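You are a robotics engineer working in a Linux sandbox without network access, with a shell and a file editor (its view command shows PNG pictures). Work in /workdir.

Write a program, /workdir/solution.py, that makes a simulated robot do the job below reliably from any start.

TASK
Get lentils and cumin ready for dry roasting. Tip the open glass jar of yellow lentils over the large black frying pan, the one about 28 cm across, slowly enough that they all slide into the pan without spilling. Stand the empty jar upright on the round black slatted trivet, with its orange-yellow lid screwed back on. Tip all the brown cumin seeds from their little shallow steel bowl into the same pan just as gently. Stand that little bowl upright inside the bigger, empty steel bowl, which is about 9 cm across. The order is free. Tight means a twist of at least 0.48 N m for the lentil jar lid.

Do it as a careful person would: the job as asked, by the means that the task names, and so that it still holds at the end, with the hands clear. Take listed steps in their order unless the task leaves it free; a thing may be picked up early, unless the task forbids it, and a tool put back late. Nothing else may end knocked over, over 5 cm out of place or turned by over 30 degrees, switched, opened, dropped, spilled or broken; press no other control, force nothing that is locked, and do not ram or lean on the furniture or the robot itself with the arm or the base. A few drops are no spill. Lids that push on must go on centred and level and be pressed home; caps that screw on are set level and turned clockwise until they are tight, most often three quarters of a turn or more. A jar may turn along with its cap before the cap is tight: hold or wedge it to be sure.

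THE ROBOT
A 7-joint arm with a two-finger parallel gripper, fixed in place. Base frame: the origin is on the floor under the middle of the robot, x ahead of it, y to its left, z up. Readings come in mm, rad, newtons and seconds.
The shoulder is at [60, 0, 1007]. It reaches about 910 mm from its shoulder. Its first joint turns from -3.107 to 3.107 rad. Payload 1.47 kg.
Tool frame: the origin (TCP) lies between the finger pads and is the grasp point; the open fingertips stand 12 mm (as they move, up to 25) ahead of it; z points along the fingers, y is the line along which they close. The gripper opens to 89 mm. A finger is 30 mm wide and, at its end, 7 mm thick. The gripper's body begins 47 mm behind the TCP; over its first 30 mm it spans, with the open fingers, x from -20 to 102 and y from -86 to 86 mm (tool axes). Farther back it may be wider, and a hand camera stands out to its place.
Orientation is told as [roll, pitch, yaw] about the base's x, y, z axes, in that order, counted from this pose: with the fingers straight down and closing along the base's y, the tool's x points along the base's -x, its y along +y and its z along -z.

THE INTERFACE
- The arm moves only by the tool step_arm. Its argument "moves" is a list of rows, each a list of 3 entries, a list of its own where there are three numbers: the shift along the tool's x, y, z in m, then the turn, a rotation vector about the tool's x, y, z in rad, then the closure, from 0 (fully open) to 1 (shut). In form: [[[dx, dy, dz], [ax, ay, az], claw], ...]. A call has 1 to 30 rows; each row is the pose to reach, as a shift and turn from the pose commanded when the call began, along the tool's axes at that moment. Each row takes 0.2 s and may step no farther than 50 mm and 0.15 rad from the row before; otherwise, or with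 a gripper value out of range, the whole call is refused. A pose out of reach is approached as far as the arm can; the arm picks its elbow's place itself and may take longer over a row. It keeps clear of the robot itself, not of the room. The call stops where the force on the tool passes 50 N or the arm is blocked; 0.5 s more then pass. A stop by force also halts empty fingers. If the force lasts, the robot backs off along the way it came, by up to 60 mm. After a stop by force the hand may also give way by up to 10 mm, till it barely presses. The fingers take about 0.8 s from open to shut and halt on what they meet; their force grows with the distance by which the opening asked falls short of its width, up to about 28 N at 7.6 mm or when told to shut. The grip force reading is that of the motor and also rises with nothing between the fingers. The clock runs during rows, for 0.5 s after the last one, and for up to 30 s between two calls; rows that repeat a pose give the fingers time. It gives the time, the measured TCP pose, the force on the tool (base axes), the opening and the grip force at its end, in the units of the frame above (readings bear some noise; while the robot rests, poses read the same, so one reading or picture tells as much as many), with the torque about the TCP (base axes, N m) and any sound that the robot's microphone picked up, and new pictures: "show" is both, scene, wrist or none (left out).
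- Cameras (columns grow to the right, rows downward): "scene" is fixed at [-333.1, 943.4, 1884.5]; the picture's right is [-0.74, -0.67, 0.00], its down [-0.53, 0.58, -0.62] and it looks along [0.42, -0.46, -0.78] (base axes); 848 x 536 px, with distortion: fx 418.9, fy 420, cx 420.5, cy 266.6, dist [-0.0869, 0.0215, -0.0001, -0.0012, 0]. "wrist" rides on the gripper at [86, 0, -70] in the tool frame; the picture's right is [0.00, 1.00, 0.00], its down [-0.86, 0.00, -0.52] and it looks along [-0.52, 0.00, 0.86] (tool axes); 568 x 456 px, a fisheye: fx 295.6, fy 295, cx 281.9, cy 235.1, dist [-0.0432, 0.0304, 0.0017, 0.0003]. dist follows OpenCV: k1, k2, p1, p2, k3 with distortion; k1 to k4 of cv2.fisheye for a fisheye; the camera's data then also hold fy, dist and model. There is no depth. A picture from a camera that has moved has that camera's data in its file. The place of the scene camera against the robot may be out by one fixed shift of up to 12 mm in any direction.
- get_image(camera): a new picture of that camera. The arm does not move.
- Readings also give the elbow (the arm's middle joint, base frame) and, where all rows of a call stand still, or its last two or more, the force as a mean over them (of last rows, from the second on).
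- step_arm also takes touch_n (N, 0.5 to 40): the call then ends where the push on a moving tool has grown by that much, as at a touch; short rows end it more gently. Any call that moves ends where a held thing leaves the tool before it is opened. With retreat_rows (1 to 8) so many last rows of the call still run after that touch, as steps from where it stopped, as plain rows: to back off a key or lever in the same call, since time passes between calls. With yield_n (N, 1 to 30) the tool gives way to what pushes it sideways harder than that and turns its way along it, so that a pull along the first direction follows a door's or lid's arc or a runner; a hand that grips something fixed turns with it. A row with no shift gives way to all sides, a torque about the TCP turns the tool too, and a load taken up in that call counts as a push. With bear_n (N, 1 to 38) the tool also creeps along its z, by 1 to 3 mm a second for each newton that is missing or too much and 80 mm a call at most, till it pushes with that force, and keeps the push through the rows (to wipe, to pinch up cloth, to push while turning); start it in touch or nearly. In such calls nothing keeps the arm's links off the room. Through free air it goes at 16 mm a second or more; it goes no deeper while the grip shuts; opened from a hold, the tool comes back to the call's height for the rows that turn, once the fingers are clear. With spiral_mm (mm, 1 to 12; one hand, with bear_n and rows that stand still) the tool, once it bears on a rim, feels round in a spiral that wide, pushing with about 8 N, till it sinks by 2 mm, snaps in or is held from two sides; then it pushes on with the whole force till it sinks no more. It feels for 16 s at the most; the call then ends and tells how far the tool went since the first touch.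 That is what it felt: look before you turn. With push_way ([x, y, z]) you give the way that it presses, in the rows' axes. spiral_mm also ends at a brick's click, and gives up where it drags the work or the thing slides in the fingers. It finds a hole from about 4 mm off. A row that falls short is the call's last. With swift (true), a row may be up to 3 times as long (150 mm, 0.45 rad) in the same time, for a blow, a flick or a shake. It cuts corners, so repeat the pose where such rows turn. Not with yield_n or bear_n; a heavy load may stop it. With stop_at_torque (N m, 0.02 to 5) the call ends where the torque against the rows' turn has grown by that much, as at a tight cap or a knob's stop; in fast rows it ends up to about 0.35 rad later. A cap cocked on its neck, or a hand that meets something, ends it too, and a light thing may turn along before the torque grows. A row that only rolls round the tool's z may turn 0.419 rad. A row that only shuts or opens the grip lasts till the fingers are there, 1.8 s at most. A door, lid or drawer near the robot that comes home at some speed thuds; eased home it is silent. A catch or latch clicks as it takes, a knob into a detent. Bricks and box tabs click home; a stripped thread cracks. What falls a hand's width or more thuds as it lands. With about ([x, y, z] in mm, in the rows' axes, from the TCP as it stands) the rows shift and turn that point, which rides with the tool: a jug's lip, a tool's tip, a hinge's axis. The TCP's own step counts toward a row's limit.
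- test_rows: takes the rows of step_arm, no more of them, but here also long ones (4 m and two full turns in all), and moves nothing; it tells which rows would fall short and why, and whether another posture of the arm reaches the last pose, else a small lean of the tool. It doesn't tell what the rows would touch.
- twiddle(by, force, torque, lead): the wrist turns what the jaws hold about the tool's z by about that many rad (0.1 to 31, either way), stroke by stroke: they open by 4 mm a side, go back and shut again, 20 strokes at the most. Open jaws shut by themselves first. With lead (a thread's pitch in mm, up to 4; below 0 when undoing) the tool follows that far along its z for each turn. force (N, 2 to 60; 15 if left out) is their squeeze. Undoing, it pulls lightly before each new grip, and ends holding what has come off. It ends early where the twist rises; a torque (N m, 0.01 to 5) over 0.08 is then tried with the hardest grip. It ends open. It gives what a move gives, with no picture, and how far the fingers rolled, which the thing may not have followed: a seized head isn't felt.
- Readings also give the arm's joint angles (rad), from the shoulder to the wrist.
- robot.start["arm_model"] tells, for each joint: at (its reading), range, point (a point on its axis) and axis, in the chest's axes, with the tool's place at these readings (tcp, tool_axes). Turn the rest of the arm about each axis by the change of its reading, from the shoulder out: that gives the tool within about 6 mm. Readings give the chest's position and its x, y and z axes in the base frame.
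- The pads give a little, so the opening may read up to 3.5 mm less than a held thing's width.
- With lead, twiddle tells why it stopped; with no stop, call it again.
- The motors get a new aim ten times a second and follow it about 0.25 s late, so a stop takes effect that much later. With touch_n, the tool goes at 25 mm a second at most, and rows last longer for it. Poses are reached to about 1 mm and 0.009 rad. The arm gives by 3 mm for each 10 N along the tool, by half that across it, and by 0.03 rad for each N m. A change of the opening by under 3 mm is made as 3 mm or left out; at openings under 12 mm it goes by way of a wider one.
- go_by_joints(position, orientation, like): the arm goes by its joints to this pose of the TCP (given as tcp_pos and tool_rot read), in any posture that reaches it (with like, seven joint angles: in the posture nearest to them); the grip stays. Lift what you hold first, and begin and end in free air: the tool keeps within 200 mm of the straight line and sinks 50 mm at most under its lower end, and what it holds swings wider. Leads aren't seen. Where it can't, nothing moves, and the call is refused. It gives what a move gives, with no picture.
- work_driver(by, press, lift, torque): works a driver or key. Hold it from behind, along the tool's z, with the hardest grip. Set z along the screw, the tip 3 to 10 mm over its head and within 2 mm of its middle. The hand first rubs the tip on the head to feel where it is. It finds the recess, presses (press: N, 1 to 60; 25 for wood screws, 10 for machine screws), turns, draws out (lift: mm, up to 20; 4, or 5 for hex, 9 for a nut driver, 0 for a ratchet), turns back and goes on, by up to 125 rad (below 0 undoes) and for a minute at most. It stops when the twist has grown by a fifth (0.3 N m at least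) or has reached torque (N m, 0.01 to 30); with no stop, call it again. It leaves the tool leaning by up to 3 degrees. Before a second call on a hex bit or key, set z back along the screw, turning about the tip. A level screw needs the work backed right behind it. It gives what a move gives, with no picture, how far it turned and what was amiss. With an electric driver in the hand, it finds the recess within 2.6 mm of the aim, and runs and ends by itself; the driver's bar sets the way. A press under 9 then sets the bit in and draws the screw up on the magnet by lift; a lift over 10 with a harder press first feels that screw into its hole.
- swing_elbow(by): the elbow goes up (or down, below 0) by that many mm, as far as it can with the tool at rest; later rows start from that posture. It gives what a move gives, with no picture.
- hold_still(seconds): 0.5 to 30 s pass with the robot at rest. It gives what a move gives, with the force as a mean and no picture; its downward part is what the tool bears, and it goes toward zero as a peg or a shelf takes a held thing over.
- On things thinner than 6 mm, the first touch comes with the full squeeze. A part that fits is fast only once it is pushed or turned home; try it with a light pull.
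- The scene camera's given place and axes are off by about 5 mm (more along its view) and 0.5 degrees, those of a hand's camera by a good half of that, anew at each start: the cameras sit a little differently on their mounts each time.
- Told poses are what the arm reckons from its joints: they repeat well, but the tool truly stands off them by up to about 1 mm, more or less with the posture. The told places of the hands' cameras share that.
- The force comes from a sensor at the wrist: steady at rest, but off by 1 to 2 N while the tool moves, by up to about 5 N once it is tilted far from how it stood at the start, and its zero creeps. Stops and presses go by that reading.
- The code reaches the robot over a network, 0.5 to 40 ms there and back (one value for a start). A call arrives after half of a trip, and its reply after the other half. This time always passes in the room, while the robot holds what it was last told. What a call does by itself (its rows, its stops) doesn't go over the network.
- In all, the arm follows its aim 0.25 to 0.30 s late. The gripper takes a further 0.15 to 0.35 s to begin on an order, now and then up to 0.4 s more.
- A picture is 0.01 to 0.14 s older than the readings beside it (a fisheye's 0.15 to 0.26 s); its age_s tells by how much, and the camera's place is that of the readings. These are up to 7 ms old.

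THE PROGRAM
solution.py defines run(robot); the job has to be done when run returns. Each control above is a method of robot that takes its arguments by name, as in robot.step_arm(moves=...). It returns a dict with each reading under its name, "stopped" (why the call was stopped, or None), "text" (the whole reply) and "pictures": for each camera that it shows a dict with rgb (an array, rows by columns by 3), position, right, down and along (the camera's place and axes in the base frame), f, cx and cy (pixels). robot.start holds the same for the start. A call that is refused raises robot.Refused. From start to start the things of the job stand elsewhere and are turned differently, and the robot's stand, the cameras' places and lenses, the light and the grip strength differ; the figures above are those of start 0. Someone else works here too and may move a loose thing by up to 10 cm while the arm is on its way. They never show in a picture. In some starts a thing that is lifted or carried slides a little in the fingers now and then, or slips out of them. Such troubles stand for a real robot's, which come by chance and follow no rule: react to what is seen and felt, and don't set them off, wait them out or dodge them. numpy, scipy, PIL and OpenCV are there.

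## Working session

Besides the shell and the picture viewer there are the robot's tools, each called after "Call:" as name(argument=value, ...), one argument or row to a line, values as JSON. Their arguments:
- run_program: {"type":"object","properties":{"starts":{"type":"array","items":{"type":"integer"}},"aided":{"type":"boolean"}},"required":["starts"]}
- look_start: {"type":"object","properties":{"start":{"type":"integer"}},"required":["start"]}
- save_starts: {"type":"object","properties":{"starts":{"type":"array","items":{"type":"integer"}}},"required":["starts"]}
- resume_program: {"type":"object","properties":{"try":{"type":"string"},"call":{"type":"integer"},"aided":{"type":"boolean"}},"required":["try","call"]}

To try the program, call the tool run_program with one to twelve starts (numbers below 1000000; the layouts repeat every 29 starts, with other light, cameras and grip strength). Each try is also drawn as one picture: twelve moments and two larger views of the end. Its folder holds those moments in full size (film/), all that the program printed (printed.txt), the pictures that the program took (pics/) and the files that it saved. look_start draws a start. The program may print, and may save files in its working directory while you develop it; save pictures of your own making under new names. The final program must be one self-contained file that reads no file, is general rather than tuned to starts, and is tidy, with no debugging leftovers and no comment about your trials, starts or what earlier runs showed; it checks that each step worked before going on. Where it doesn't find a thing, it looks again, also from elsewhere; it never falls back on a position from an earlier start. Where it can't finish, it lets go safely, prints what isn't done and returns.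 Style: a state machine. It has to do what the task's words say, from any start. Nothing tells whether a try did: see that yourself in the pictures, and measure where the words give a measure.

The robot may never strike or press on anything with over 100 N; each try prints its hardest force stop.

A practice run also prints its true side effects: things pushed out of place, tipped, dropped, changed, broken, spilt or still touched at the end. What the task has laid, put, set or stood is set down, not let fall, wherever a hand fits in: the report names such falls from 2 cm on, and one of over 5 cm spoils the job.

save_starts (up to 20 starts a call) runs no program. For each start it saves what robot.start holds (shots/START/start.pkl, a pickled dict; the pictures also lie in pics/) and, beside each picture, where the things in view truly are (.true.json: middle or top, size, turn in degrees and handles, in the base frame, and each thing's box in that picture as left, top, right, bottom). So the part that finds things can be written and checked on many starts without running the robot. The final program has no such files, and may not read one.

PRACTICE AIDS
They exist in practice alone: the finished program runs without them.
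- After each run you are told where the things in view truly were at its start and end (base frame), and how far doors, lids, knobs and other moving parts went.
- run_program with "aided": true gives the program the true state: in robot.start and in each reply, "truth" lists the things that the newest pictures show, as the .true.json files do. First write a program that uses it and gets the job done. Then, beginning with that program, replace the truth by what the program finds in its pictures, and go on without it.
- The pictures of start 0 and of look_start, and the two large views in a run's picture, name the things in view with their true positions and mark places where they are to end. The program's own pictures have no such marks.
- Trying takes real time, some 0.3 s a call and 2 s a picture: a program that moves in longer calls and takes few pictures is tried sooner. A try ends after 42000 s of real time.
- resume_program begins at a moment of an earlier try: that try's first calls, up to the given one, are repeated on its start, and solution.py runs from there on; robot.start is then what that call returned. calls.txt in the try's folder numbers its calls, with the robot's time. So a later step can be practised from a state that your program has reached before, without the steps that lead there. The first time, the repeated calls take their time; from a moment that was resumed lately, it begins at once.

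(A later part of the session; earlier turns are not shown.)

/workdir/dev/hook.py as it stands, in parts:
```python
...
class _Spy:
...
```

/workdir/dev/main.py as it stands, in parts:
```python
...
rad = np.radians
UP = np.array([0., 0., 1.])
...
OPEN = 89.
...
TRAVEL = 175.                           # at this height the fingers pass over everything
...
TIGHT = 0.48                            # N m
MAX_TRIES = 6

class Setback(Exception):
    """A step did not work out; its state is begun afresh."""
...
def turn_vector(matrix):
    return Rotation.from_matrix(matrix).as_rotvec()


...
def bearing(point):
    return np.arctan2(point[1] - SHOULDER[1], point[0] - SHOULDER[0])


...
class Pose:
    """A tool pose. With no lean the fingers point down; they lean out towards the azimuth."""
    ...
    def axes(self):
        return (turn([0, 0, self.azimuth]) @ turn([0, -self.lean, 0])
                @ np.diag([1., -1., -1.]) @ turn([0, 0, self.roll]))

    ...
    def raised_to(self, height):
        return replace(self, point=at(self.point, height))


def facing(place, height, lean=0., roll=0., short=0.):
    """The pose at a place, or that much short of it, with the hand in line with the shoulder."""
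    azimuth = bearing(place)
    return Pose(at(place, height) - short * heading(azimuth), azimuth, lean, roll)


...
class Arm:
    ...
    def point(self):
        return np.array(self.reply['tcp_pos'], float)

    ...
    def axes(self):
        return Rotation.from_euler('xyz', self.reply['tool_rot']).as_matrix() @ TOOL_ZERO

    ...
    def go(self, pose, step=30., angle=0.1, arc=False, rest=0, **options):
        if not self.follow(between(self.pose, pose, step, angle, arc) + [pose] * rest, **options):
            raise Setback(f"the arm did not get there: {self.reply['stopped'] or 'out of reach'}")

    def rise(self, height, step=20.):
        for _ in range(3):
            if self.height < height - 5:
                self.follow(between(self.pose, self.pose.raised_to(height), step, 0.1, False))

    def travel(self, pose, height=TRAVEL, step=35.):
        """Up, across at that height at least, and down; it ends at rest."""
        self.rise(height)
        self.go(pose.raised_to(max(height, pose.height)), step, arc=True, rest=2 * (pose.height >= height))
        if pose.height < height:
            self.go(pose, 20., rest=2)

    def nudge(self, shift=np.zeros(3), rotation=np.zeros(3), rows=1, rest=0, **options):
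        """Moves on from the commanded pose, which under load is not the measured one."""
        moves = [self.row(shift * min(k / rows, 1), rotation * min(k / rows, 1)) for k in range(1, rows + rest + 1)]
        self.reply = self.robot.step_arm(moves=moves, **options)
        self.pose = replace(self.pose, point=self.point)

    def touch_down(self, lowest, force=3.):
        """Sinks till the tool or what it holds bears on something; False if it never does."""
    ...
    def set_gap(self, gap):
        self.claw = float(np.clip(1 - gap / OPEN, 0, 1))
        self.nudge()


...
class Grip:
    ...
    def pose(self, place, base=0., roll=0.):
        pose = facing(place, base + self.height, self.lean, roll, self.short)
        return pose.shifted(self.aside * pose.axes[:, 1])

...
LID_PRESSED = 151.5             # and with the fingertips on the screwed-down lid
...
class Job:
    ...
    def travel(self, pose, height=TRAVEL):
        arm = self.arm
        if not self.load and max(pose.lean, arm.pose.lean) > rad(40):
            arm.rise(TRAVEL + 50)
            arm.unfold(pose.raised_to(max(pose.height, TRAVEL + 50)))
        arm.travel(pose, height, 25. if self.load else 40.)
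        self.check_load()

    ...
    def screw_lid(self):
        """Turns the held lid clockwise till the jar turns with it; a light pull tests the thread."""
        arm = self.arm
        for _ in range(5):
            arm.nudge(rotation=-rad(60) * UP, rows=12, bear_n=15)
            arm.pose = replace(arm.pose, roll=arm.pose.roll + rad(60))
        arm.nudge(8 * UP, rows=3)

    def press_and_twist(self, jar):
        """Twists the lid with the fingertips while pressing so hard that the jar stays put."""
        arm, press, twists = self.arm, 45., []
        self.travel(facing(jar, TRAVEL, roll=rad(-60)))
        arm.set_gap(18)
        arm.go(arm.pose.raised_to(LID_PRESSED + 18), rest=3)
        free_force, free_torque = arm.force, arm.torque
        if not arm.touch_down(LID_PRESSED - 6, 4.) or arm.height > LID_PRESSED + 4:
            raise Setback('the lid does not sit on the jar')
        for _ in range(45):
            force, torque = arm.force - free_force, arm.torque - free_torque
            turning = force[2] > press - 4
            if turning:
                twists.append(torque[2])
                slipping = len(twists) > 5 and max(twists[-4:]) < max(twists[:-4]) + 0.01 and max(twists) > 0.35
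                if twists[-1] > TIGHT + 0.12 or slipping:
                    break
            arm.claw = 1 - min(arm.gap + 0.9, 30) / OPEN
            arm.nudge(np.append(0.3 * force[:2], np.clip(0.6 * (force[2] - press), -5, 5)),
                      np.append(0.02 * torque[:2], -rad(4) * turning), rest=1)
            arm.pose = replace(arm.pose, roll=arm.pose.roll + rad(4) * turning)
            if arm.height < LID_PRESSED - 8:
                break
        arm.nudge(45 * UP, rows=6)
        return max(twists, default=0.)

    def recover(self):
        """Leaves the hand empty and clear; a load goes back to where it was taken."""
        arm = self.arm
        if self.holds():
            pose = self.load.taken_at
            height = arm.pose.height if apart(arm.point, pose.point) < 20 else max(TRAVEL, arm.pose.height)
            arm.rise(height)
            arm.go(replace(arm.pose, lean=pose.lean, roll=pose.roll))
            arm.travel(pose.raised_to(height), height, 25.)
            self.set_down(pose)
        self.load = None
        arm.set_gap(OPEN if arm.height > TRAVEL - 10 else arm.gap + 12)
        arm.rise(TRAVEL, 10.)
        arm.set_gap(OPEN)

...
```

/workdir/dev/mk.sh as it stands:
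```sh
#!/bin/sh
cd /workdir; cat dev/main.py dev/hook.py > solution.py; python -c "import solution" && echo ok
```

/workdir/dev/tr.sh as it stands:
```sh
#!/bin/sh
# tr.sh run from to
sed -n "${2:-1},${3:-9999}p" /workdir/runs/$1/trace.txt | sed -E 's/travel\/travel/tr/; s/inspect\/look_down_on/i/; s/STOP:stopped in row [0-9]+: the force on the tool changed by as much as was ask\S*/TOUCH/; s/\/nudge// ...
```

Call:
resume_program(
  try="runs/024_start0",
  call=105,
  aided=true,
)

```text
start 0: the program ran to its end; ended at 242 s after 29 calls; force stops 0; side effects: none; picture: runs/025_start0/film.png
truly, at the start (base frame, mm): lentil jar middle [518.0, 304.0, 976.0], turned 55.0 degrees; frying pan middle [8.0, 699.0, 958.0], turned 135.0 degrees; trivet middle [660.0, 101.0, 924.0], turned 138.0 degrees; cumin bowl middle [337.0, 468.0, 926.0], turned -135.0 degrees; steel serving bowl middle [191.0, 390.0, 935.0], turned 42.0 degrees; lentil jar lid middle [332.0, 332.0, 922.0], turned -45.0 degrees
truly, at the end (base frame, mm): lentil jar middle [502.0, 304.0, 977.0], turned 2.0 degrees; frying pan middle [8.0, 699.0, 958.0], turned 135.0 degrees; trivet middle [660.0, 101.0, 924.0], turned 138.0 degrees; cumin bowl middle [337.0, 468.0, 926.0], turned -135.0 degrees; steel serving bowl middle [191.0, 390.0, 935.0], turned 42.0 degrees; lentil jar lid middle [502.0, 304.0, 1034.0], turned 146.0 degrees; garam masala cup middle [649.0, 366.0, 937.0], turned -45.0 degrees; ground coriander cup middle [647.0, 430.0, 937.0], turned -45.0 degrees; salt cup middle [706.0, 336.0, 937.0], turned -45.0 degrees; measuring teaspoon middle [524.0, 494.0, 917.0], turned -107.0 degrees; spare spice cup middle [703.0, 400.0, 937.0], turned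 -45.0 degrees; round spice box middle [703.0, 400.0, 943.0], turned -45.0 degrees; quarter teaspoon middle [482.0, 523.0, 916.0], turned -113.0 degrees; peppercorns cup middle [701.0, 464.0, 937.0], turned -45.0 degrees; top right drawer unit pan drawer middle [552.0, 298.0, 778.0], slid to 0.0 (shut 0.0, open 475.0); turmeric cup middle [760.0, 370.0, 937.0], turned -45.0 degrees
truly, parts that move: top right drawer unit pan drawer slides from 0 (shut) to 475 (open) mm: 0 at the start, 0 to 0 on the way, 0 at the end; front right knob turns from 0 (shut) to 180 (open) degrees: 0 at the start, 0 to 0 on the way, 0 at the end; front right coil turns from 0 (shut) to 100 (open) degrees: -0 at the start, -0 to -0 on the way, -0 at the end; back right knob turns from 0 (shut) to 180 (open) degrees: 0 at the start, 0 to 0 on the way, 0 at the end
p [ 501.6  304.8 1065.6] [-2.7 -2.1 13.5] [-0.03  0.11  0.01] 0.0 22.1 (3.0, 146.0) 
p [ 501.4  304.6 1065.5] [-3.9 -2.1 24.1] [-0.11  0.1   0.  ] 0.0 21.9 (3.0, 146.0) 
p [ 501.1  304.8 1065.4] [-1.3 -0.9 32.6] [-0.19  0.04  0.03] 0.0 22.2 (3.0, 146.0) 
p [ 501.1  304.8 1065.3] [-4.3 -2.1 43.5] [-0.39  0.08  0.03] 0.0 21.7 (3.0, 146.0) 
t [ 501.4  304.9 1065.3] [-0.6 -0.  45.2] [-0.18  0.04  0.29] 0.0 22.2 (3.0, 146.0) 
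t [ 501.9  304.7 1065.3] [ 0.7  0.5 44.7] [-0.24  0.03  0.29] 0.0 22.5 (3.0, 146.0) 
t [ 502.2  304.9 1065.2] [-0.5 -0.4 46.4] [-0.06  0.06  0.36] 0.0 22.5 (3.0, 144.0) 
t [ 502.1  304.9 1065.2] [ 2.1  0.2 45.7] [-0.08 -0.03  0.37] 0.0 22.0 (3.0, 144.0) 
t [ 502.3  304.9 1065.2] [-0.8 -1.1 46.5] [-0.01  0.02  0.38] 0.0 22.1 (3.0, 144.0) 
t [ 502.5  304.8 1065.1] [ 0.8  0.6 45.8] [-0.01 -0.1   0.38] 0.0 22.3 (3.0, 144.0) 
t [ 502.3  304.9 1065.1] [ 0.5  0.3 46.7] [ 0.04 -0.04  0.36] 0.0 22.2 (3.0, 144.0) 
t [ 502.5  304.8 1065.1] [ 1.4  1.  46.1] [-0.07  0.    0.36] 0.0 21.6 (3.0, 144.0) 
t [ 502.7  304.8 1065.1] [-1.1 -0.7 45.5] [-0.07  0.05  0.37] 0.0 21.9 (3.0, 144.0) 
t [ 502.6  304.9 1065.1] [ 0.2  0.6 46.4] [ 0.03 -0.01  0.38] 0.0 21.1 (3.0, 144.0) 
t [ 502.5  305.1 1065.1] [-1.9 -0.9 45.7] [0.08 0.04 0.37] 0.0 21.9 (3.0, 144.0) 
t [ 502.7  304.9 1065.1] [ 1.9  0.4 46. ] [-0.05  0.02  0.39] 0.0 21.7 (3.0, 144.0) 
t [ 502.6  304.9 1065.1] [ 0.5  0.8 46.7] [-0.01  0.01  0.38] 0.0 22.2 (3.0, 144.0) 
t [ 502.6  305.  1065.1] [-1.1 -0.5 46. ] [-0.05  0.03  0.39] 0.0 21.8 (3.0, 144.0) 
t [ 502.5  305.  1065.1] [ 1.3  1.  45.3] [-0.06 -0.01  0.38] 0.0 22.2 (3.0, 144.0) 
t [ 502.4  305.2 1065.1] [-1.6 -0.9 47.3] [ 0.01 -0.01  0.39] 0.0 22.2 (3.0, 144.0) 
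t [ 502.3  305.4 1065.2] [ 1.3  1.1 45.3] [-0.03 -0.01  0.37] 0.0 21.9 (3.0, 144.0) 
t [ 502.3  305.6 1065.2] [-1.1 -0.6 46. ] [0.   0.01 0.37] 0.0 21.9 (3.0, 144.0) 
up [ 499.7  304.2 1075.5] [ 0.  -0.1  0.1] [0.   0.04 0.  ] 0.0 20.7 (3.0, 144.0)
```

```bash
cd /workdir; cat > dev/x1.py <<'E'

def _rel(spy):
    T=spy.T
    return (int(T['jar']['yaw']),int((T['lid']['yaw']-T['jar']['yaw'])%360)) if 'jar' in T and 'lid' in T else None
def _say(spy,a,f0,t0,tag):
    print(tag,a.point[2].round(1),(a.force-f0).round(1),(a.torque-t0).round(2),'g',a.gap,'ask',round(OPEN*(1-a.claw),1),a.reply['grip_force'],_rel(spy),(a.reply['stopped'] or '')[:60])
def run(robot):
    spy=_Spy(robot); job=Job(spy); spy.job=job; a=job.arm
    a.pose=Pose(a.point,bearing(a.point),rad(20))
    for gap,policy in ((24,'const'),(24,'follow'),(28,'less')):
        jar=np.array(spy.T['lid']['centre'][:2],float)
        job.travel(facing(jar,TRAVEL,roll=rad(-30)))
        a.set_gap(gap); a.go(a.pose.raised_to(LID_PRESSED+12),rest=3)
        f0,t0=a.force,a.torque
        a.touch_down(LID_PRESSED-6,4.)
        press=46; print(gap,policy); n=0
        for k in range(16):
            f,t=a.force-f0,a.torque-t0
            turning=f[2]>press-3; n+=turning
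            if policy=='follow': a.claw=1-(a.gap+0.2)/OPEN
            if policy=='less' and f[2]>20: a.claw=1-(gap-5)/OPEN
            a.nudge(np.append(0.3*f[:2],np.clip(0.6*(f[2]-press),-8,5)),np.append(0.02*t[:2],-rad(3)*turning),rest=1)
            _say(spy,a,f0,t0,'t' if turning else 'p')
            if a.gap>34 or n>8: break
        a.nudge(45*UP,rows=6); a.rise(TRAVEL)
E
cat dev/main.py dev/hook.py dev/x1.py > solution.py
```

```text
(no output)
```

Call:
resume_program(
  try="runs/024_start0",
  call=105,
  aided=true,
)

```text
start 0: the program crashed; ended at 276 s after 50 calls; force stops 0; side effects: none; picture: runs/026_start0/film.png
truly, at the start (base frame, mm): lentil jar middle [518.0, 304.0, 976.0], turned 55.0 degrees; frying pan middle [8.0, 699.0, 958.0], turned 135.0 degrees; trivet middle [660.0, 101.0, 924.0], turned 138.0 degrees; cumin bowl middle [337.0, 468.0, 926.0], turned -135.0 degrees; steel serving bowl middle [191.0, 390.0, 935.0], turned 42.0 degrees; lentil jar lid middle [332.0, 332.0, 922.0], turned -45.0 degrees
truly, at the end (base frame, mm): lentil jar middle [502.0, 304.0, 976.0], turned -16.0 degrees; frying pan middle [8.0, 699.0, 958.0], turned 135.0 degrees; trivet middle [660.0, 101.0, 924.0], turned 138.0 degrees; cumin bowl middle [337.0, 468.0, 926.0], turned -135.0 degrees; steel serving bowl middle [191.0, 390.0, 935.0], turned 42.0 degrees; lentil jar lid middle [502.0, 304.0, 1034.0], turned 121.0 degrees; garam masala cup middle [649.0, 366.0, 937.0], turned -45.0 degrees; ground coriander cup middle [647.0, 430.0, 937.0], turned -45.0 degrees; salt cup middle [706.0, 336.0, 937.0], turned -45.0 degrees; measuring teaspoon middle [524.0, 494.0, 917.0], turned -107.0 degrees; spare spice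 cup middle [703.0, 400.0, 937.0], turned -45.0 degrees; round spice box middle [703.0, 400.0, 943.0], turned -45.0 degrees; quarter teaspoon middle [482.0, 523.0, 916.0], turned -113.0 degrees; peppercorns cup middle [701.0, 464.0, 937.0], turned -45.0 degrees; top right drawer unit pan drawer middle [552.0, 298.0, 778.0], slid to 0.0 (shut 0.0, open 475.0); turmeric cup middle [760.0, 370.0, 937.0], turned -45.0 degrees
truly, parts that move: top right drawer unit pan drawer slides from 0 (shut) to 475 (open) mm: 0 at the start, 0 to 0 on the way, 0 at the end
  0.01] g 23.9 ask 23.9 0.6 (3, 144) 
p 1066.2 [-4.  -0.9 23.8] [-0.23  0.16  0.  ] g 24.7 ask 24.1 2.5 (3, 144) 
p 1066.0 [-4.1 -1.6 33.1] [-0.32  0.14  0.02] g 25.2 ask 24.9 4.6 (3, 144) 
p 1065.4 [-6.5 -1.7 43.4] [-0.36  0.24 -0.01] g 27.6 ask 25.4 7.6 (3, 144) 
t 1063.9 [ 3.   0.3 41.5] [-0.35 -0.24  0.34] g 31.2 ask 27.8 11.1 (3, 142) 
p 1042.6 [ 3.3  1.7 17.1] [-0.04 -0.15  0.02] g 60.3 ask 31.4 12.0 (3, 142) 
28 less
p 1066.1 [-2.2 -1.2 13.3] [-0.08  0.1   0.01] g 28.9 ask 28.0 1.1 (3, 142) 
p 1066.3 [-2.4 -0.5 22.7] [-0.15  0.14 -0.01] g 24.7 ask 28.0 6.6 (3, 142) 
p 1065.6 [-4.  -2.  31.6] [-0.13  0.22  0.02] g 26.0 ask 23.0 0.0 (3, 142) 
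p 1066.1 [-4.1 -1.2 44.4] [-0.36  0.4  -0.02] g 21.6 ask 23.0 5.8 (3, 142) 
t 1066.0 [-1.9 -1.2 45. ] [-0.29  0.26  0.43] g 22.1 ask 23.0 6.5 (3, 140) 
t 1065.8 [ 0.1 -0.  45. ] [-0.21  0.16  0.55] g 22.4 ask 23.0 6.8 (3, 140) 
t 1065.9 [ 0.1 -0.6 46.1] [-0.23  0.07  0.57] g 22.1 ask 23.0 5.6 (0, 138) 
t 1065.8 [-0.7 -0.8 46.4] [-0.14 -0.04  0.65] g 22.1 ask 23.0 6.0 (-2, 138) 
t 1065.7 [-0.  -0.6 45. ] [-0.14  0.06  0.57] g 22.4 ask 23.0 7.0 (-4, 137) 
t 1065.7 [ 0.7  1.5 45.8] [-0.06 -0.01  0.57] g 22.4 ask 23.0 6.9 (-7, 138) 
t 1065.7 [-1.8 -0.  46.6] [-0.02 -0.07  0.59] g 22.1 ask 23.0 6.5 (-10, 138) 
t 1065.7 [ 1.5  0.6 46.2] [-0.14  0.    0.55] g 22.4 ask 23.0 7.5 (-13, 138) 
t 1065.7 [-1.  -0.3 47.1] [-0.11  0.08  0.64] g 22.4 ask 23.0 6.8 (-16, 138) 
Traceback (most recent call last):
  File "solution.py", line 951, in run
    a.nudge(45*UP,rows=6); a.rise(TRAVEL)
                           ~~~~~~^^^^^^^^
  File "solution.py", line 387, in rise
    self.follow(between(self.pose, self.pose.raised_to(height), step, 0.1, False))
    ~~~~~~~~~~~^^^^^^^^^^^^^^^^^^^^^^^^^^^^^^^^^^^^^^^^^^^^^^^^^^^^^^^^^^^^^^^^^^^
  File "solution.py", line 373, in follow
    self.reply = self.robot.step_arm(moves=moves, **options)
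                 ~~~~~~~~~~~~~~~~~~~^^^^^^^^^^^^^^^^^^^^^^^^
  File "solution.py", line 908, in call
    r=getattr(s.r,name)(**kw); s.n+=1
Refused: row 1 steps farther than a row can; nothing moved
```

```bash
cd /workdir; head -24 runs/026_start0/printed.txt | cut -c1-140
```

```text
24 const
p 1066.2 [-2.6 -1.4 13.4] [-0.05  0.19  0.  ] g 24.4 ask 24.0 0.7 (3, 146) 
p 1066.1 [-3.  -0.8 23.2] [-0.13  0.13 -0.01] g 20.8 ask 24.0 6.1 (3, 146) 
p 1066.1 [-3.8 -1.5 34.6] [-0.15  0.25 -0.02] g 18.5 ask 24.0 11.9 (3, 146) 
p 1065.8 [-3.7 -1.9 43.1] [-0.35  0.31  0.  ] g 20.3 ask 24.0 4.9 (3, 146) 
t 1065.3 [ 0.4  0.6 42.6] [-0.19  0.06  0.3 ] g 22.1 ask 24.0 6.6 (3, 146) 
p 1064.7 [-0.1  0.3 43.8] [-0.17  0.1   0.29] g 27.3 ask 24.0 9.4 (3, 146) 
t 1047.7 [ 5.8  2.5 22.5] [-0.02 -0.06 -0.07] g 53.6 ask 24.0 15.1 (3, 144) 
24 follow
p 1066.5 [-3.1 -1.1 13.1] [-0.12  0.07  0.01] g 23.9 ask 23.9 0.6 (3, 144) 
p 1066.2 [-4.  -0.9 23.8] [-0.23  0.16  0.  ] g 24.7 ask 24.1 2.5 (3, 144) 
p 1066.0 [-4.1 -1.6 33.1] [-0.32  0.14  0.02] g 25.2 ask 24.9 4.6 (3, 144) 
p 1065.4 [-6.5 -1.7 43.4] [-0.36  0.24 -0.01] g 27.6 ask 25.4 7.6 (3, 144) 
t 1063.9 [ 3.   0.3 41.5] [-0.35 -0.24  0.34] g 31.2 ask 27.8 11.1 (3, 142) 
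p 1042.6 [ 3.3  1.7 17.1] [-0.04 -0.15  0.02] g 60.3 ask 31.4 12.0 (3, 142) 
28 less
p 1066.1 [-2.2 -1.2 13.3] [-0.08  0.1   0.01] g 28.9 ask 28.0 1.1 (3, 142) 
p 1066.3 [-2.4 -0.5 22.7] [-0.15  0.14 -0.01] g 24.7 ask 28.0 6.6 (3, 142) 
p 1065.6 [-4.  -2.  31.6] [-0.13  0.22  0.02] g 26.0 ask 23.0 0.0 (3, 142) 
p 1066.1 [-4.1 -1.2 44.4] [-0.36  0.4  -0.02] g 21.6 ask 23.0 5.8 (3, 142) 
t 1066.0 [-1.9 -1.2 45. ] [-0.29  0.26  0.43] g 22.1 ask 23.0 6.5 (3, 140) 
t 1065.8 [ 0.1 -0.  45. ] [-0.21  0.16  0.55] g 22.4 ask 23.0 6.8 (3, 140) 
t 1065.9 [ 0.1 -0.6 46.1] [-0.23  0.07  0.57] g 22.1 ask 23.0 5.6 (0, 138) 
t 1065.8 [-0.7 -0.8 46.4] [-0.14 -0.04  0.65] g 22.1 ask 23.0 6.0 (-2, 138) 
```

```bash
cd /workdir; python - <<'E'
p='dev/main.py'; s=open(p).read()
s=s.replace('''        self.pose = replace(self.pose, point=self.point)

    def touch_down''','''        rolled = turn_vector(self.pose.axes.T @ self.axes)[2]
        self.pose = replace(self.pose, point=self.point, roll=self.pose.roll + rolled)

    def touch_down''')
s=s.replace('''        self.go(pose.raised_to(max(height, pose.height)), step, arc=True, rest=2 * (pose.height >= height))
        if pose.height < height:
            self.go(pose, 20., rest=2)
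''','''        if pose.height < height - 2:
            self.go(pose.raised_to(height), step, arc=True)
            self.go(pose, 20., rest=2)
        else:
            self.go(pose, step, arc=True, rest=2)
''')
s=s.replace('''            arm.pose = replace(arm.pose, roll=arm.pose.roll + rad(60))
''','')
a=s.index("    def press_and_twist"); b=s.index("    def recover")
s=s[:a]+'''    def press_and_twist(self, jar):
        """Twists the lid with the fingertips, pressing so that the counter holds the jar back."""
        arm, twists = self.arm, []
        self.travel(facing(jar, TRAVEL, roll=rad(-60)))
        arm.set_gap(19)
        arm.go(arm.pose.raised_to(LID_PRESSED + 15), rest=3)
        free_force, free_torque = arm.force, arm.torque
        if not arm.touch_down(LID_PRESSED - 6, 4.) or arm.height > LID_PRESSED + 4:
            raise Setback('the lid does not sit on the jar')
        for _ in range(45):
            force, torque = arm.force - free_force, arm.torque - free_torque
            turning = force[2] > PRESS - 4
            twists.append(torque[2])
            if arm.gap > 27 or arm.reply['stopped'] and turning or sum(t > TIGHT for t in twists) > 6:
                break
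            arm.claw = 1 - min(arm.gap + 0.4, 23) / OPEN        # the press spreads the fingers a little
            arm.nudge(np.append(0.3 * force[:2], np.clip(0.6 * (force[2] - PRESS), -7, 5)),
                      np.append(0.02 * torque[:2], -rad(3.5) * turning), rest=1)
        arm.nudge(60 * UP, rows=6)
        arm.set_gap(OPEN)
        return np.mean(sorted(twists)[-2:])

'''+s[b:]
s=s.replace("MAX_TRIES = 6","PRESS = 46.                             # N, just under the arm's force stop\nMAX_TRIES = 6")
open(p,'w').write(s)
E
dev/mk.sh
```

```text
ok
```

Call:
run_program(
  starts=[1,2,3,4,5,6],
  aided=true,
)

```text
start 1: the program ran to its end; ended at 1235 s after 733 calls; force stops 0; side effects: lentil jar tipped; picture: runs/027_start1/film.png
truly, at the start (base frame, mm): lentil jar middle [405.0, -38.0, 976.0], turned -168.0 degrees; frying pan middle [500.0, 588.0, 958.0], turned 90.0 degrees; trivet middle [507.0, -329.0, 924.0], turned 40.0 degrees; cumin bowl middle [512.0, -30.0, 926.0], turned -145.0 degrees; steel serving bowl middle [457.0, 210.0, 935.0], turned 105.0 degrees; lentil jar lid middle [470.0, 100.0, 922.0], turned -90.0 degrees
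truly, at the end (base frame, mm): lentil jar middle [539.0, -195.0, 953.0], turned -141.0 degrees; frying pan middle [500.0, 588.0, 958.0], turned 90.0 degrees; trivet middle [507.0, -329.0, 924.0], turned 40.0 degrees; cumin bowl middle [518.0, 11.0, 926.0], turned -135.0 degrees; steel serving bowl middle [457.0, 210.0, 935.0], turned 105.0 degrees
truly, parts that move: top right drawer unit pan drawer slides from 0 (shut) to 475 (open) mm: 0 at the start, 0 to 0 on the way, 0 at the end; front right knob turns from 0 (shut) to 180 (open) degrees: 0 at the start, 0 to 0 on the way, 0 at the end; front right coil turns from 0 (shut) to 100 (open) degrees: -0 at the start, -0 to -0 on the way, -0 at the end; back right knob turns from 0 (shut) to 180 (open) degrees: 0 at the start, 0 to 0 on the way, 0 at the end; back left knob turns from 0 (shut) to 180 (open) degrees: 0 at the start, 0 to 0 on the way, 0 at the end
tighten_lid: the jar is not to be seen
tighten_lid: the jar is not to be seen
tighten_lid: the jar is not to be seen
tighten_lid: the jar is not to be seen
tighten_lid: the jar is not to be seen
tighten_lid: the jar is not to be seen
stand_jar: the jar is not to be seen
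stand_jar: the jar is not to be seen
stand_jar: the jar is not to be seen
stand_jar: the jar is not to be seen
stand_jar: the jar is not to be seen
stand_jar: the jar is not to be seen
empty_bowl: the arm did not get there: out of reach
empty_bowl: the arm did not get there: out of reach
empty_bowl: the arm did not get there: out of reach
empty_bowl: the arm did not get there: out of reach
Not done: the lid is not screwed tight on the jar; the jar does not stand on the trivet; the cumin is not in the pan; the little bowl does not stand in the steel bowl.

start 2: the program ran to its end; ended at 403 s after 205 calls; force stops 0; side effects: none; picture: runs/027_start2/film.png
truly, at the start (base frame, mm): lentil jar middle [567.0, 352.0, 976.0], turned -28.0 degrees; frying pan middle [8.0, 769.0, 958.0], turned 135.0 degrees; trivet middle [704.0, 108.0, 924.0], turned 105.0 degrees; cumin bowl middle [412.0, 480.0, 926.0], turned -37.0 degrees; steel serving bowl middle [232.0, 474.0, 935.0], turned 163.0 degrees
truly, at the end (base frame, mm): lentil jar middle [705.0, 108.0, 994.0], turned -121.0 degrees; frying pan middle [8.0, 769.0, 958.0], turned 135.0 degrees; trivet middle [704.0, 108.0, 924.0], turned 105.0 degrees; cumin bowl middle [226.0, 476.0, 930.0], turned -19.0 degrees; steel serving bowl middle [233.0, 473.0, 935.0], turned 163.0 degrees; dried chilli middle [359.0, 667.0, 922.0], turned -31.0 degrees; quarter teaspoon middle [482.0, 594.0, 916.0], turned -113.0 degrees; chilli plate middle [371.0, 704.0, 923.0], turned -45.0 degrees; dried chilli middle [402.0, 698.0, 922.0], turned 73.0 degrees; dried chilli middle [349.0, 734.0, 922.0], turned 35.0 degrees
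truly, parts that move: front right knob turns from 0 (shut) to 180 (open) degrees: 0 at the start, 0 to 0 on the way, 0 at the end; front right coil turns from 0 (shut) to 100 (open) degrees: -0 at the start, -0 to -0 on the way, -0 at the end; back right knob turns from 0 (shut) to 180 (open) degrees: 0 at the start, 0 to 0 on the way, 0 at the end; back left knob turns from 0 (shut) to 180 (open) degrees: 0 at the start, 0 to 0 on the way, 0 at the end
The lid took 0.56 N m.
The job is done.

start 3: the program ran to its end; ended at 698 s after 396 calls; force stops 0; side effects: katori was pushed out of place; cumin bowl was dropped, not set down; picture: runs/027_start3/film.png
truly, at the start (base frame, mm): lentil jar middle [377.0, 359.0, 976.0], turned -60.0 degrees; frying pan middle [-62.0, 698.0, 958.0], turned 135.0 degrees; trivet middle [597.0, 99.0, 924.0], turned -107.0 degrees; cumin bowl middle [228.0, 534.0, 926.0], turned 49.0 degrees; steel serving bowl middle [120.0, 419.0, 935.0], turned 73.0 degrees; lentil jar lid middle [261.0, 332.0, 922.0], turned -45.0 degrees
truly, at the end (base frame, mm): lentil jar middle [618.0, 63.0, 994.0], turned -158.0 degrees; frying pan middle [-62.0, 698.0, 958.0], turned 135.0 degrees; trivet middle [597.0, 99.0, 924.0], turned -107.0 degrees; cumin bowl middle [551.0, 122.0, 948.0], turned 37.0 degrees; steel serving bowl middle [556.0, 118.0, 953.0], turned 9.0 degrees
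truly, parts that move: top right drawer unit pan drawer slides from 0 (shut) to 475 (open) mm: 0 at the start, 0 to 0 on the way, 0 at the end; front right knob turns from 0 (shut) to 180 (open) degrees: 0 at the start, 0 to 0 on the way, 0 at the end; front right coil turns from 0 (shut) to 100 (open) degrees: -0 at the start, -0 to -0 on the way, -0 at the end; back right knob turns from 0 (shut) to 180 (open) degrees: 0 at the start, 0 to 0 on the way, 0 at the end; back left knob turns from 0 (shut) to 180 (open) degrees: 0 at the start, 0 to 0 on the way, 0 at the end
The lid took 0.56 N m.
empty_bowl: the little bowl slipped out of the fingers
nest_bowl: the little bowl is not in the steel bowl
nest_bowl: the steel bowl is not to be seen
nest_bowl: the steel bowl is not to be seen
nest_bowl: the steel bowl is not to be seen
nest_bowl: the steel bowl is not to be seen
nest_bowl: the steel bowl is not to be seen
Not done: the little bowl does not stand in the steel bowl.

start 4: the program ran to its end; ended at 675 s after 400 calls; force stops 0; side effects: none; picture: runs/027_start4/film.png
truly, at the start (base frame, mm): lentil jar middle [412.0, 263.0, 976.0], turned -49.0 degrees; frying pan middle [-27.0, 734.0, 958.0], turned 135.0 degrees; trivet middle [570.0, 164.0, 924.0], turned -125.0 degrees; cumin bowl middle [350.0, 453.0, 926.0], turned -154.0 degrees; steel serving bowl middle [175.0, 437.0, 935.0], turned 74.0 degrees; lentil jar lid middle [297.0, 368.0, 922.0], turned -45.0 degrees
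truly, at the end (base frame, mm): lentil jar middle [569.0, 164.0, 994.0], turned -114.0 degrees; frying pan middle [-27.0, 734.0, 958.0], turned 135.0 degrees; trivet middle [570.0, 164.0, 924.0], turned -125.0 degrees; cumin bowl middle [266.0, 386.0, 926.0], turned -148.0 degrees; steel serving bowl middle [175.0, 437.0, 935.0], turned 74.0 degrees
truly, parts that move: top right drawer unit pan drawer slides from 0 (shut) to 475 (open) mm: 0 at the start, 0 to 0 on the way, 0 at the end; front right knob turns from 0 (shut) to 180 (open) degrees: 0 at the start, 0 to 0 on the way, 0 at the end; front right coil turns from 0 (shut) to 100 (open) degrees: -0 at the start, -0 to -0 on the way, -0 at the end; back right knob turns from 0 (shut) to 180 (open) degrees: 0 at the start, 0 to 0 on the way, 0 at the end; back left knob turns from 0 (shut) to 180 (open) degrees: 0 at the start, 0 to 0 on the way, 0 at the end
tighten_lid: the lid took only 0.12 N m
tighten_lid: the lid took only 0.14 N m
tighten_lid: the lid took only 0.12 N m
tighten_lid: the lid took only 0.00 N m
tighten_lid: the lid took only 0.00 N m
tighten_lid: the lid took only 0.00 N m
nest_bowl: the fingers missed the little bowl
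nest_bowl: the arm did not get there: out of reach
nest_bowl: the arm did not get there: out of reach
nest_bowl: the arm did not get there: out of reach
nest_bowl: the arm did not get there: out of reach
nest_bowl: the arm did not get there: out of reach
Not done: the lid is not screwed tight on the jar; the little bowl does not stand in the steel bowl.

start 5: the program ran to its end; ended at 491 s after 248 calls; force stops 0; side effects: none; picture: runs/027_start5/film.png
truly, at the start (base frame, mm): lentil jar middle [470.0, 391.0, 976.0], turned 64.0 degrees; frying pan middle [9.0, 769.0, 958.0], turned 135.0 degrees; trivet middle [677.0, 132.0, 924.0], turned -107.0 degrees; cumin bowl middle [395.0, 474.0, 926.0], turned 96.0 degrees; steel serving bowl middle [291.0, 567.0, 935.0], turned 127.0 degrees
truly, at the end (base frame, mm): lentil jar middle [677.0, 133.0, 994.0], turned 128.0 degrees; frying pan middle [9.0, 769.0, 958.0], turned 135.0 degrees; trivet middle [677.0, 132.0, 924.0], turned -107.0 degrees; cumin bowl middle [288.0, 570.0, 930.0], turned 113.0 degrees; steel serving bowl middle [294.0, 567.0, 935.0], turned 125.0 degrees; dried chilli middle [359.0, 667.0, 922.0], turned -31.0 degrees; chilli plate middle [371.0, 704.0, 923.0], turned -45.0 degrees; dried chilli middle [402.0, 698.0, 922.0], turned 73.0 degrees; dried chilli middle [349.0, 734.0, 922.0], turned 35.0 degrees; quarter teaspoon middle [482.0, 594.0, 916.0], turned -113.0 degrees; dried chilli middle [371.0, 716.0, 923.0], turned -149.0 degrees; measuring teaspoon middle [524.0, 565.0, 917.0], turned -107.0 degrees; hing pot middle [509.0, 757.0, 943.0], turned -37.0 degrees
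truly, parts that move: top right drawer unit pan drawer slides from 0 (shut) to 475 (open) mm: 0 at the start, 0 to 0 on the way, 0 at the end; front right knob turns from 0 (shut) to 180 (open) degrees: 0 at the start, 0 to 0 on the way, 0 at the end; front right coil turns from 0 (shut) to 100 (open) degrees: -0 at the start, -0 to -0 on the way, -0 at the end; back right knob turns from 0 (shut) to 180 (open) degrees: 0 at the start, 0 to 0 on the way, 0 at the end; back left knob turns from 0 (shut) to 180 (open) degrees: 0 at the start, 0 to 0 on the way, 0 at the end
tighten_lid: the lid does not sit on the jar
tighten_lid: the lid does not sit on the jar
tighten_lid: the lid does not sit on the jar
tighten_lid: the lid does not sit on the jar
tighten_lid: the lid does not sit on the jar
tighten_lid: the lid does not sit on the jar
Not done: the lid is not screwed tight on the jar.

start 6: the program ran to its end; ended at 574 s after 330 calls; force stops 0; side effects: none; picture: runs/027_start6/film.png
truly, at the start (base frame, mm): lentil jar middle [402.0, 274.0, 976.0], turned 153.0 degrees; frying pan middle [8.0, 769.0, 958.0], turned 135.0 degrees; trivet middle [677.0, 84.0, 924.0], turned 172.0 degrees; cumin bowl middle [398.0, 526.0, 926.0], turned -81.0 degrees; steel serving bowl middle [210.0, 504.0, 935.0], turned 94.0 degrees; lentil jar lid middle [332.0, 403.0, 922.0], turned -45.0 degrees; garam masala cup middle [649.0, 436.0, 937.0], turned -45.0 degrees
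truly, at the end (base frame, mm): lentil jar middle [678.0, 84.0, 994.0], turned 59.0 degrees; frying pan middle [8.0, 769.0, 958.0], turned 135.0 degrees; trivet middle [677.0, 84.0, 924.0], turned 172.0 degrees; cumin bowl middle [206.0, 506.0, 930.0], turned -61.0 degrees; steel serving bowl middle [212.0, 504.0, 935.0], turned 93.0 degrees; dried chilli middle [359.0, 667.0, 922.0], turned -31.0 degrees; chilli plate middle [371.0, 704.0, 923.0], turned -45.0 degrees; dried chilli middle [349.0, 734.0, 922.0], turned 35.0 degrees; dried chilli middle [402.0, 698.0, 922.0], turned 73.0 degrees; quarter teaspoon middle [482.0, 594.0, 916.0], turned -113.0 degrees; dried chilli middle [370.0, 716.0, 923.0], turned -149.0 degrees
truly, parts that move: top right drawer unit pan drawer slides from 0 (shut) to 475 (open) mm: 0 at the start, 0 to 0 on the way, 0 at the end; front right knob turns from 0 (shut) to 180 (open) degrees: 0 at the start, 0 to 0 on the way, 0 at the end; front right coil turns from 0 (shut) to 100 (open) degrees: -0 at the start, -0 to -0 on the way, -0 at the end; back right knob turns from 0 (shut) to 180 (open) degrees: 0 at the start, 0 to 0 on the way, 0 at the end; back left knob turns from 0 (shut) to 180 (open) degrees: 0 at the start, 0 to 0 on the way, 0 at the end
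tighten_lid: the lid took only 0.52 N m
tighten_lid: the lid took only 0.21 N m
tighten_lid: the lid took only 0.50 N m
tighten_lid: the lid took only 0.26 N m
tighten_lid: the lid took only 0.46 N m
tighten_lid: the lid took only 0.33 N m
Not done: the lid is not screwed tight on the jar.
```

```bash
cd /workdir; dev/tr.sh 027_start1 28 125 | sed -E 's/ F\[[^]]*\] T\S+//' | grep -v "set_gap\|i/tr/go.*| $" | cut -c1-200
```

```text
28 look survey/search/i/look 
30 look survey/search/i/look 
32 look survey/search/i/look 
34 look empty_jar/find/i/look 
35 63s empty_jar/shift/take/tr/go [393.9,-36.2,1089.4] g88.8 q[0.7,-0.9,-0.5,2.4,-0.6,1.3,0.5]   | 
36 64s empty_jar/shift/take/tr/go [392.7,-34.9,1087.3] g88.8 q[0.7,-1.0,-0.5,2.4,-0.6,1.3,0.5]   | 
37 look empty_jar/shift/take/look 
39 69s empty_jar/shift/take/go [402.9,-36.0,1011.8] g88.8 q[0.7,-1.0,-0.6,2.6,-0.7,1.1,0.6]   | 
41 72s empty_jar/shift/take [402.9,-36.4,1012.3] g76.0 q[0.7,-1.0,-0.6,2.6,-0.7,1.1,0.6]   | 
42 73s empty_jar/shift/lift/go [402.4,-36.1,1045.4] g76.0 q[0.7,-0.9,-0.6,2.5,-0.6,1.2,0.5]   | jar [405,-37,1010] y-168 t0
43 76s empty_jar/shift/stand_at/tr/go [502.5,-124.8,1046.9] g76.0 q[0.9,-0.6,-0.9,2.2,-0.6,1.0,0.5]   | jar [505,-126,1011] y-178 t0
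44 77s empty_jar/shift/stand_at/set_down/go [502.2,-123.6,1031.3] g76.0 q[0.9,-0.6,-0.9,2.3,-0.7,1.0,0.5]   | jar [504,-125,995] y-178 t0
45 78s empty_jar/shift/stand_at/set_down/touch_down [502.2,-123.5,1031.6] g76.0 q[0.9,-0.6,-0.9,2.3,-0.7,1.0,0.5]   | 
46 80s empty_jar/shift/stand_at/set_down/touch_down [502.7,-123.7,1012.5] g76.0 q[0.9,-0.6,-1.0,2.3,-0.7,0.9,0.5] TOUCH  | jar [505,-125,977] y-178 t0
47 82s empty_jar/shift/stand_at/set_down/touch_down [502.7,-123.7,1012.5] g76.0 q[0.9,-0.6,-1.0,2.3,-0.7,0.9,0.5]   | 
49 86s empty_jar/shift/stand_at/set_down/let_go/go [492.9,-121.7,1087.0] g88.8 q[0.8,-0.6,-0.8,2.1,-0.6,1.1,0.5]   | 
52 look empty_jar/find/i/look 
53 89s empty_jar/empty/take/travel/rise [450.1,-109.4,1140.0] g88.8 q[0.8,-0.7,-0.7,2.1,-0.6,1.3,0.5]   | 
54 92s empty_jar/empty/take/travel/unfold [476.9,-115.8,1139.8] g88.8 q[-0.4,-0.7,-0.1,2.8,-0.8,-0.3,0.6]   | 
55 92s empty_jar/empty/take/tr/go [475.6,-116.5,1090.0] g88.8 q[-0.7,-0.6,0.1,2.9,-0.6,-0.5,0.6]   | 
56 94s empty_jar/empty/take/tr/go [476.9,-115.4,1076.5] g88.8 q[-0.8,-0.6,0.3,2.9,-0.5,-0.6,0.5]   | 
57 look empty_jar/empty/take/look 
59 99s empty_jar/empty/take/go [501.9,-122.9,990.4] g88.8 q[-0.9,-0.1,0.7,2.9,-0.0,-1.0,0.1]   | 
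61 102s empty_jar/empty/take [501.6,-122.6,990.7] g76.0 q[-0.9,-0.1,0.6,2.9,-0.1,-1.0,0.1]   | 
62 104s empty_jar/empty/lift/go [501.9,-122.5,1020.3] g76.0 q[-0.9,-0.3,0.6,2.9,-0.2,-0.8,0.2]   | jar [506,-123,1006] y-177 t0
63 105s empty_jar/empty/pour/tr/rise [501.3,-123.0,1071.1] g76.0 q[-0.8,-0.5,0.3,2.9,-0.4,-0.6,0.4]   | jar [505,-123,1057] y-177 t0
64 111s empty_jar/empty/pour/tr/go [479.6,429.3,1079.4] g76.0 q[-0.3,0.1,1.1,2.4,-0.1,-0.6,-0.0]   | jar [481,433,1065] y-113 t0
65 112s empty_jar/empty/pour/tr/go [476.5,428.1,1079.7] g76.0 q[-0.3,0.1,1.1,2.4,-0.1,-0.6,0.0]   | jar [478,431,1066] y-113 t0
66 118s empty_jar/empty/pour/go [477.1,428.9,1080.6] g76.0 q[0.5,0.0,0.1,2.0,-2.0,-0.2,0.9]   | jar [487,425,1071] y-102 t51
67 look empty_jar/empty/pour/look 
68 122s empty_jar/empty/pour/go [533.4,491.9,1064.0] g76.0 q[1.6,0.7,-1.2,2.0,-0.5,-0.9,0.0]   | jar [545,491,1055] y-105 t54
69 126s empty_jar/empty/pour/go [532.9,492.6,1055.1] g76.0 q[1.7,1.0,-1.4,2.0,-0.4,-1.0,-0.4]   | jar [547,491,1053] y-112 t88
70 133s empty_jar/empty/pour/go [533.4,491.4,1055.4] g76.0 q[1.7,1.3,-1.6,2.0,-0.4,-1.1,-0.8]   | jar [546,493,1062] y-132 t127
71 139s empty_jar/empty/pour/go [532.9,492.8,1054.9] g76.0 q[1.7,1.5,-1.8,2.0,-0.3,-1.2,-1.1]   | jar [542,498,1065] y-146 t151
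72 145s empty_jar/empty/pour/go [533.3,491.4,1080.0] g76.0 q[1.4,0.4,-0.9,2.0,-0.7,-0.6,0.8]   | jar [535,495,1066] y-113 t0
73 152s empty_jar/empty/stand_at/tr/go [531.6,-83.5,1070.1] g76.0 q[2.0,0.5,-2.4,2.8,-0.6,-0.7,0.7]   | jar [535,-83,1056] y-171 t0
74 153s empty_jar/empty/stand_at/tr/go [502.4,-124.1,1071.4] g76.0 q[2.0,0.5,-2.5,2.8,-0.7,-0.7,0.7]   | jar [506,-124,1057] y-177 t0
75 155s empty_jar/empty/stand_at/set_down/go [502.4,-123.8,1010.9] g76.0 q[1.7,0.3,-2.1,2.9,-0.3,-0.9,0.4]   | jar [506,-124,997] y-177 t0
76 156s empty_jar/empty/stand_at/set_down/touch_down [502.4,-123.9,1010.9] g76.0 q[1.7,0.3,-2.1,2.9,-0.3,-0.9,0.4]   | 
77 159s empty_jar/empty/stand_at/set_down/touch_down [502.4,-124.0,990.9] g75.6 q[1.6,0.2,-1.9,2.9,-0.2,-1.0,0.2] TOUCH  | jar [506,-124,977] y-177 t0
78 160s empty_jar/empty/stand_at/set_down/touch_down [502.4,-124.0,990.9] g75.6 q[1.6,0.2,-1.9,2.9,-0.2,-1.0,0.2]   | 
80 164s empty_jar/empty/stand_at/set_down/let_go/go [476.3,-116.5,1074.9] g88.4 q[2.0,0.6,-2.6,2.9,-0.8,-0.7,0.8]   | 
82 166s empty_jar/find/i/travel/rise [476.1,-116.8,1139.9] g88.4 q[2.1,0.7,-2.8,2.7,-1.3,-0.6,1.3]   | 
83 174s empty_jar/find/i/travel/unfold [450.2,-109.0,1140.2] g88.4 q[-0.3,-0.5,-0.0,2.1,-0.0,1.2,0.0]   | 
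85 look empty_jar/find/i/look 
87 look cap_jar/find/i/look 
89 look cap_jar/find/i/look 
90 182s cap_jar/take/tr/go [471.1,100.8,1089.9] g88.4 q[-0.2,-0.2,0.4,1.9,0.1,1.4,1.0]   | 
91 184s cap_jar/take/tr/go [469.6,101.3,1005.4] g88.4 q[-0.2,-0.2,0.4,2.1,0.1,1.2,1.0]   | 
92 look cap_jar/take/look 
94 189s cap_jar/take/go [470.1,100.5,935.9] g81.6 q[-0.2,-0.1,0.4,2.3,0.1,1.0,1.0]   | 
96 192s cap_jar/take [470.1,100.5,936.1] g68.4 q[-0.2,-0.1,0.4,2.3,0.1,1.0,1.0]   | 
97 194s cap_jar/lift/go [471.1,100.9,966.5] g68.4 q[-0.2,-0.2,0.4,2.2,0.1,1.1,1.0]   | lid [471,101,953] y-90 t1
98 196s cap_jar/find/i/tr/rise [469.1,100.4,1089.4] g68.4 q[-0.2,-0.2,0.4,1.9,0.1,1.4,1.0]   | lid [469,100,1076] y-90 t0
99 201s cap_jar/find/i/tr/go [423.2,-101.4,1090.0] g67.6 q[-0.3,-0.6,-0.0,2.4,-0.0,1.1,0.0]   | lid [428,-103,1077] y-67 t20
100 look cap_jar/find/i/look 
101 207s cap_jar/seat_lid/tr/go [507.5,-123.1,1089.9] g67.6 q[0.2,-0.1,-0.4,1.7,-0.0,1.4,-2.6]   | lid [508,-123,1080] y84 t0
102 208s cap_jar/seat_lid/tr/go [507.0,-124.2,1075.9] g67.6 q[0.1,-0.1,-0.4,1.8,-0.0,1.4,-2.6]   | lid [507,-124,1066] y84 t1
103 210s cap_jar/seat_lid/go [507.3,-123.5,1075.0] g67.6 q[0.1,-0.1,-0.4,1.8,-0.0,1.4,-2.6]   | 
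104 211s cap_jar/seat_lid/touch_down [507.3,-123.4,1075.0] g67.6 q[0.1,-0.1,-0.4,1.8,-0.0,1.4,-2.6]   | 
105 214s cap_jar/seat_lid/touch_down [507.7,-123.8,1055.4] g67.6 q[0.1,-0.1,-0.4,1.9,-0.0,1.3,-2.6] TOUCH  | lid [508,-124,1045] y84 t0
106 215s cap_jar/seat_lid/touch_down [507.7,-123.8,1055.4] g67.6 q[0.1,-0.1,-0.4,1.8,-0.0,1.3,-2.6]   | 
107 232s cap_jar/seat_lid [503.2,-121.9,1055.8] g67.6 q[0.1,-0.1,-0.4,1.9,-0.0,1.3,-2.6]  ['the tool went since the first touch: [-4.4,1.9,0.6]'] | jar [505,-123,978] y-174 t4; lid [503,-122,1046] 
108 235s cap_jar/screw_lid [502.0,-121.1,1057.8] g68.0 q[0.1,-0.1,-0.3,1.8,-0.0,1.4,-1.5]   | jar [500,-117,980] y153 t9; lid [502,-122,1049] y22 t3
109 238s cap_jar/screw_lid [503.6,-118.6,1059.4] g68.0 q[0.1,-0.1,-0.3,1.9,0.0,1.3,-0.5]   | jar [511,-112,982] y125 t18; lid [504,-118,1051] y-38 t5
110 241s cap_jar/screw_lid [504.7,-119.9,1062.3] g68.0 q[0.0,-0.1,-0.3,1.9,-0.0,1.3,0.6]   | jar [524,-125,984] y115 t30; lid [505,-120,1053] y-97 t9
111 244s cap_jar/screw_lid [502.7,-120.9,1034.6] g68.0 q[-0.0,-0.1,-0.2,1.9,-0.1,1.3,1.7]   | jar [549,-188,954] y44 t90; lid [503,-122,1026] y-158 t13
112 247s cap_jar/screw_lid [504.4,-124.8,1008.6] g68.0 q[-0.1,-0.0,-0.2,2.0,-0.0,1.2,2.7]   | jar [536,-196,955] y-156 t87; lid [504,-126,1000] y142 t12
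113 248s cap_jar/screw_lid [502.4,-123.5,1008.9] g68.0 q[-0.1,-0.0,-0.2,1.9,-0.0,1.3,2.7]   | jar [537,-195,954] y-149 t89; lid [502,-124,1000] y142 t12
115 252s cap_jar/let_go/go [501.9,-123.2,1076.7] g81.6 q[-0.1,-0.1,-0.2,1.8,-0.0,1.4,2.7]   | 
117 254s tighten_lid/find/i/tr/rise [502.7,-123.4,1089.8] g88.8 q[-0.1,-0.1,-0.2,1.8,-0.0,1.4,2.7]   | 
120 look tighten_lid/find/i/look 
121 264s tighten_lid/find/sweep/tr/go [487.8,-200.7,1230.7] g88.8 q[0.2,-0.4,-0.5,1.8,-0.3,1.1,0.2]   | 
122 look tighten_lid/find/sweep/look 
123 267s tighten_lid/find/sweep/tr/go [517.6,122.9,1231.0] g88.8 q[0.5,-0.4,-0.2,1.9,-0.1,1.1,0.1]   | 
124 look tighten_lid/find/sweep/look 
125 270s tighten_lid/find/sweep/tr/go [330.2,385.9,1230.6] g88.8 q[0.8,-0.4,0.1,1.9,0.1,1.1,-0.0]   | 
```

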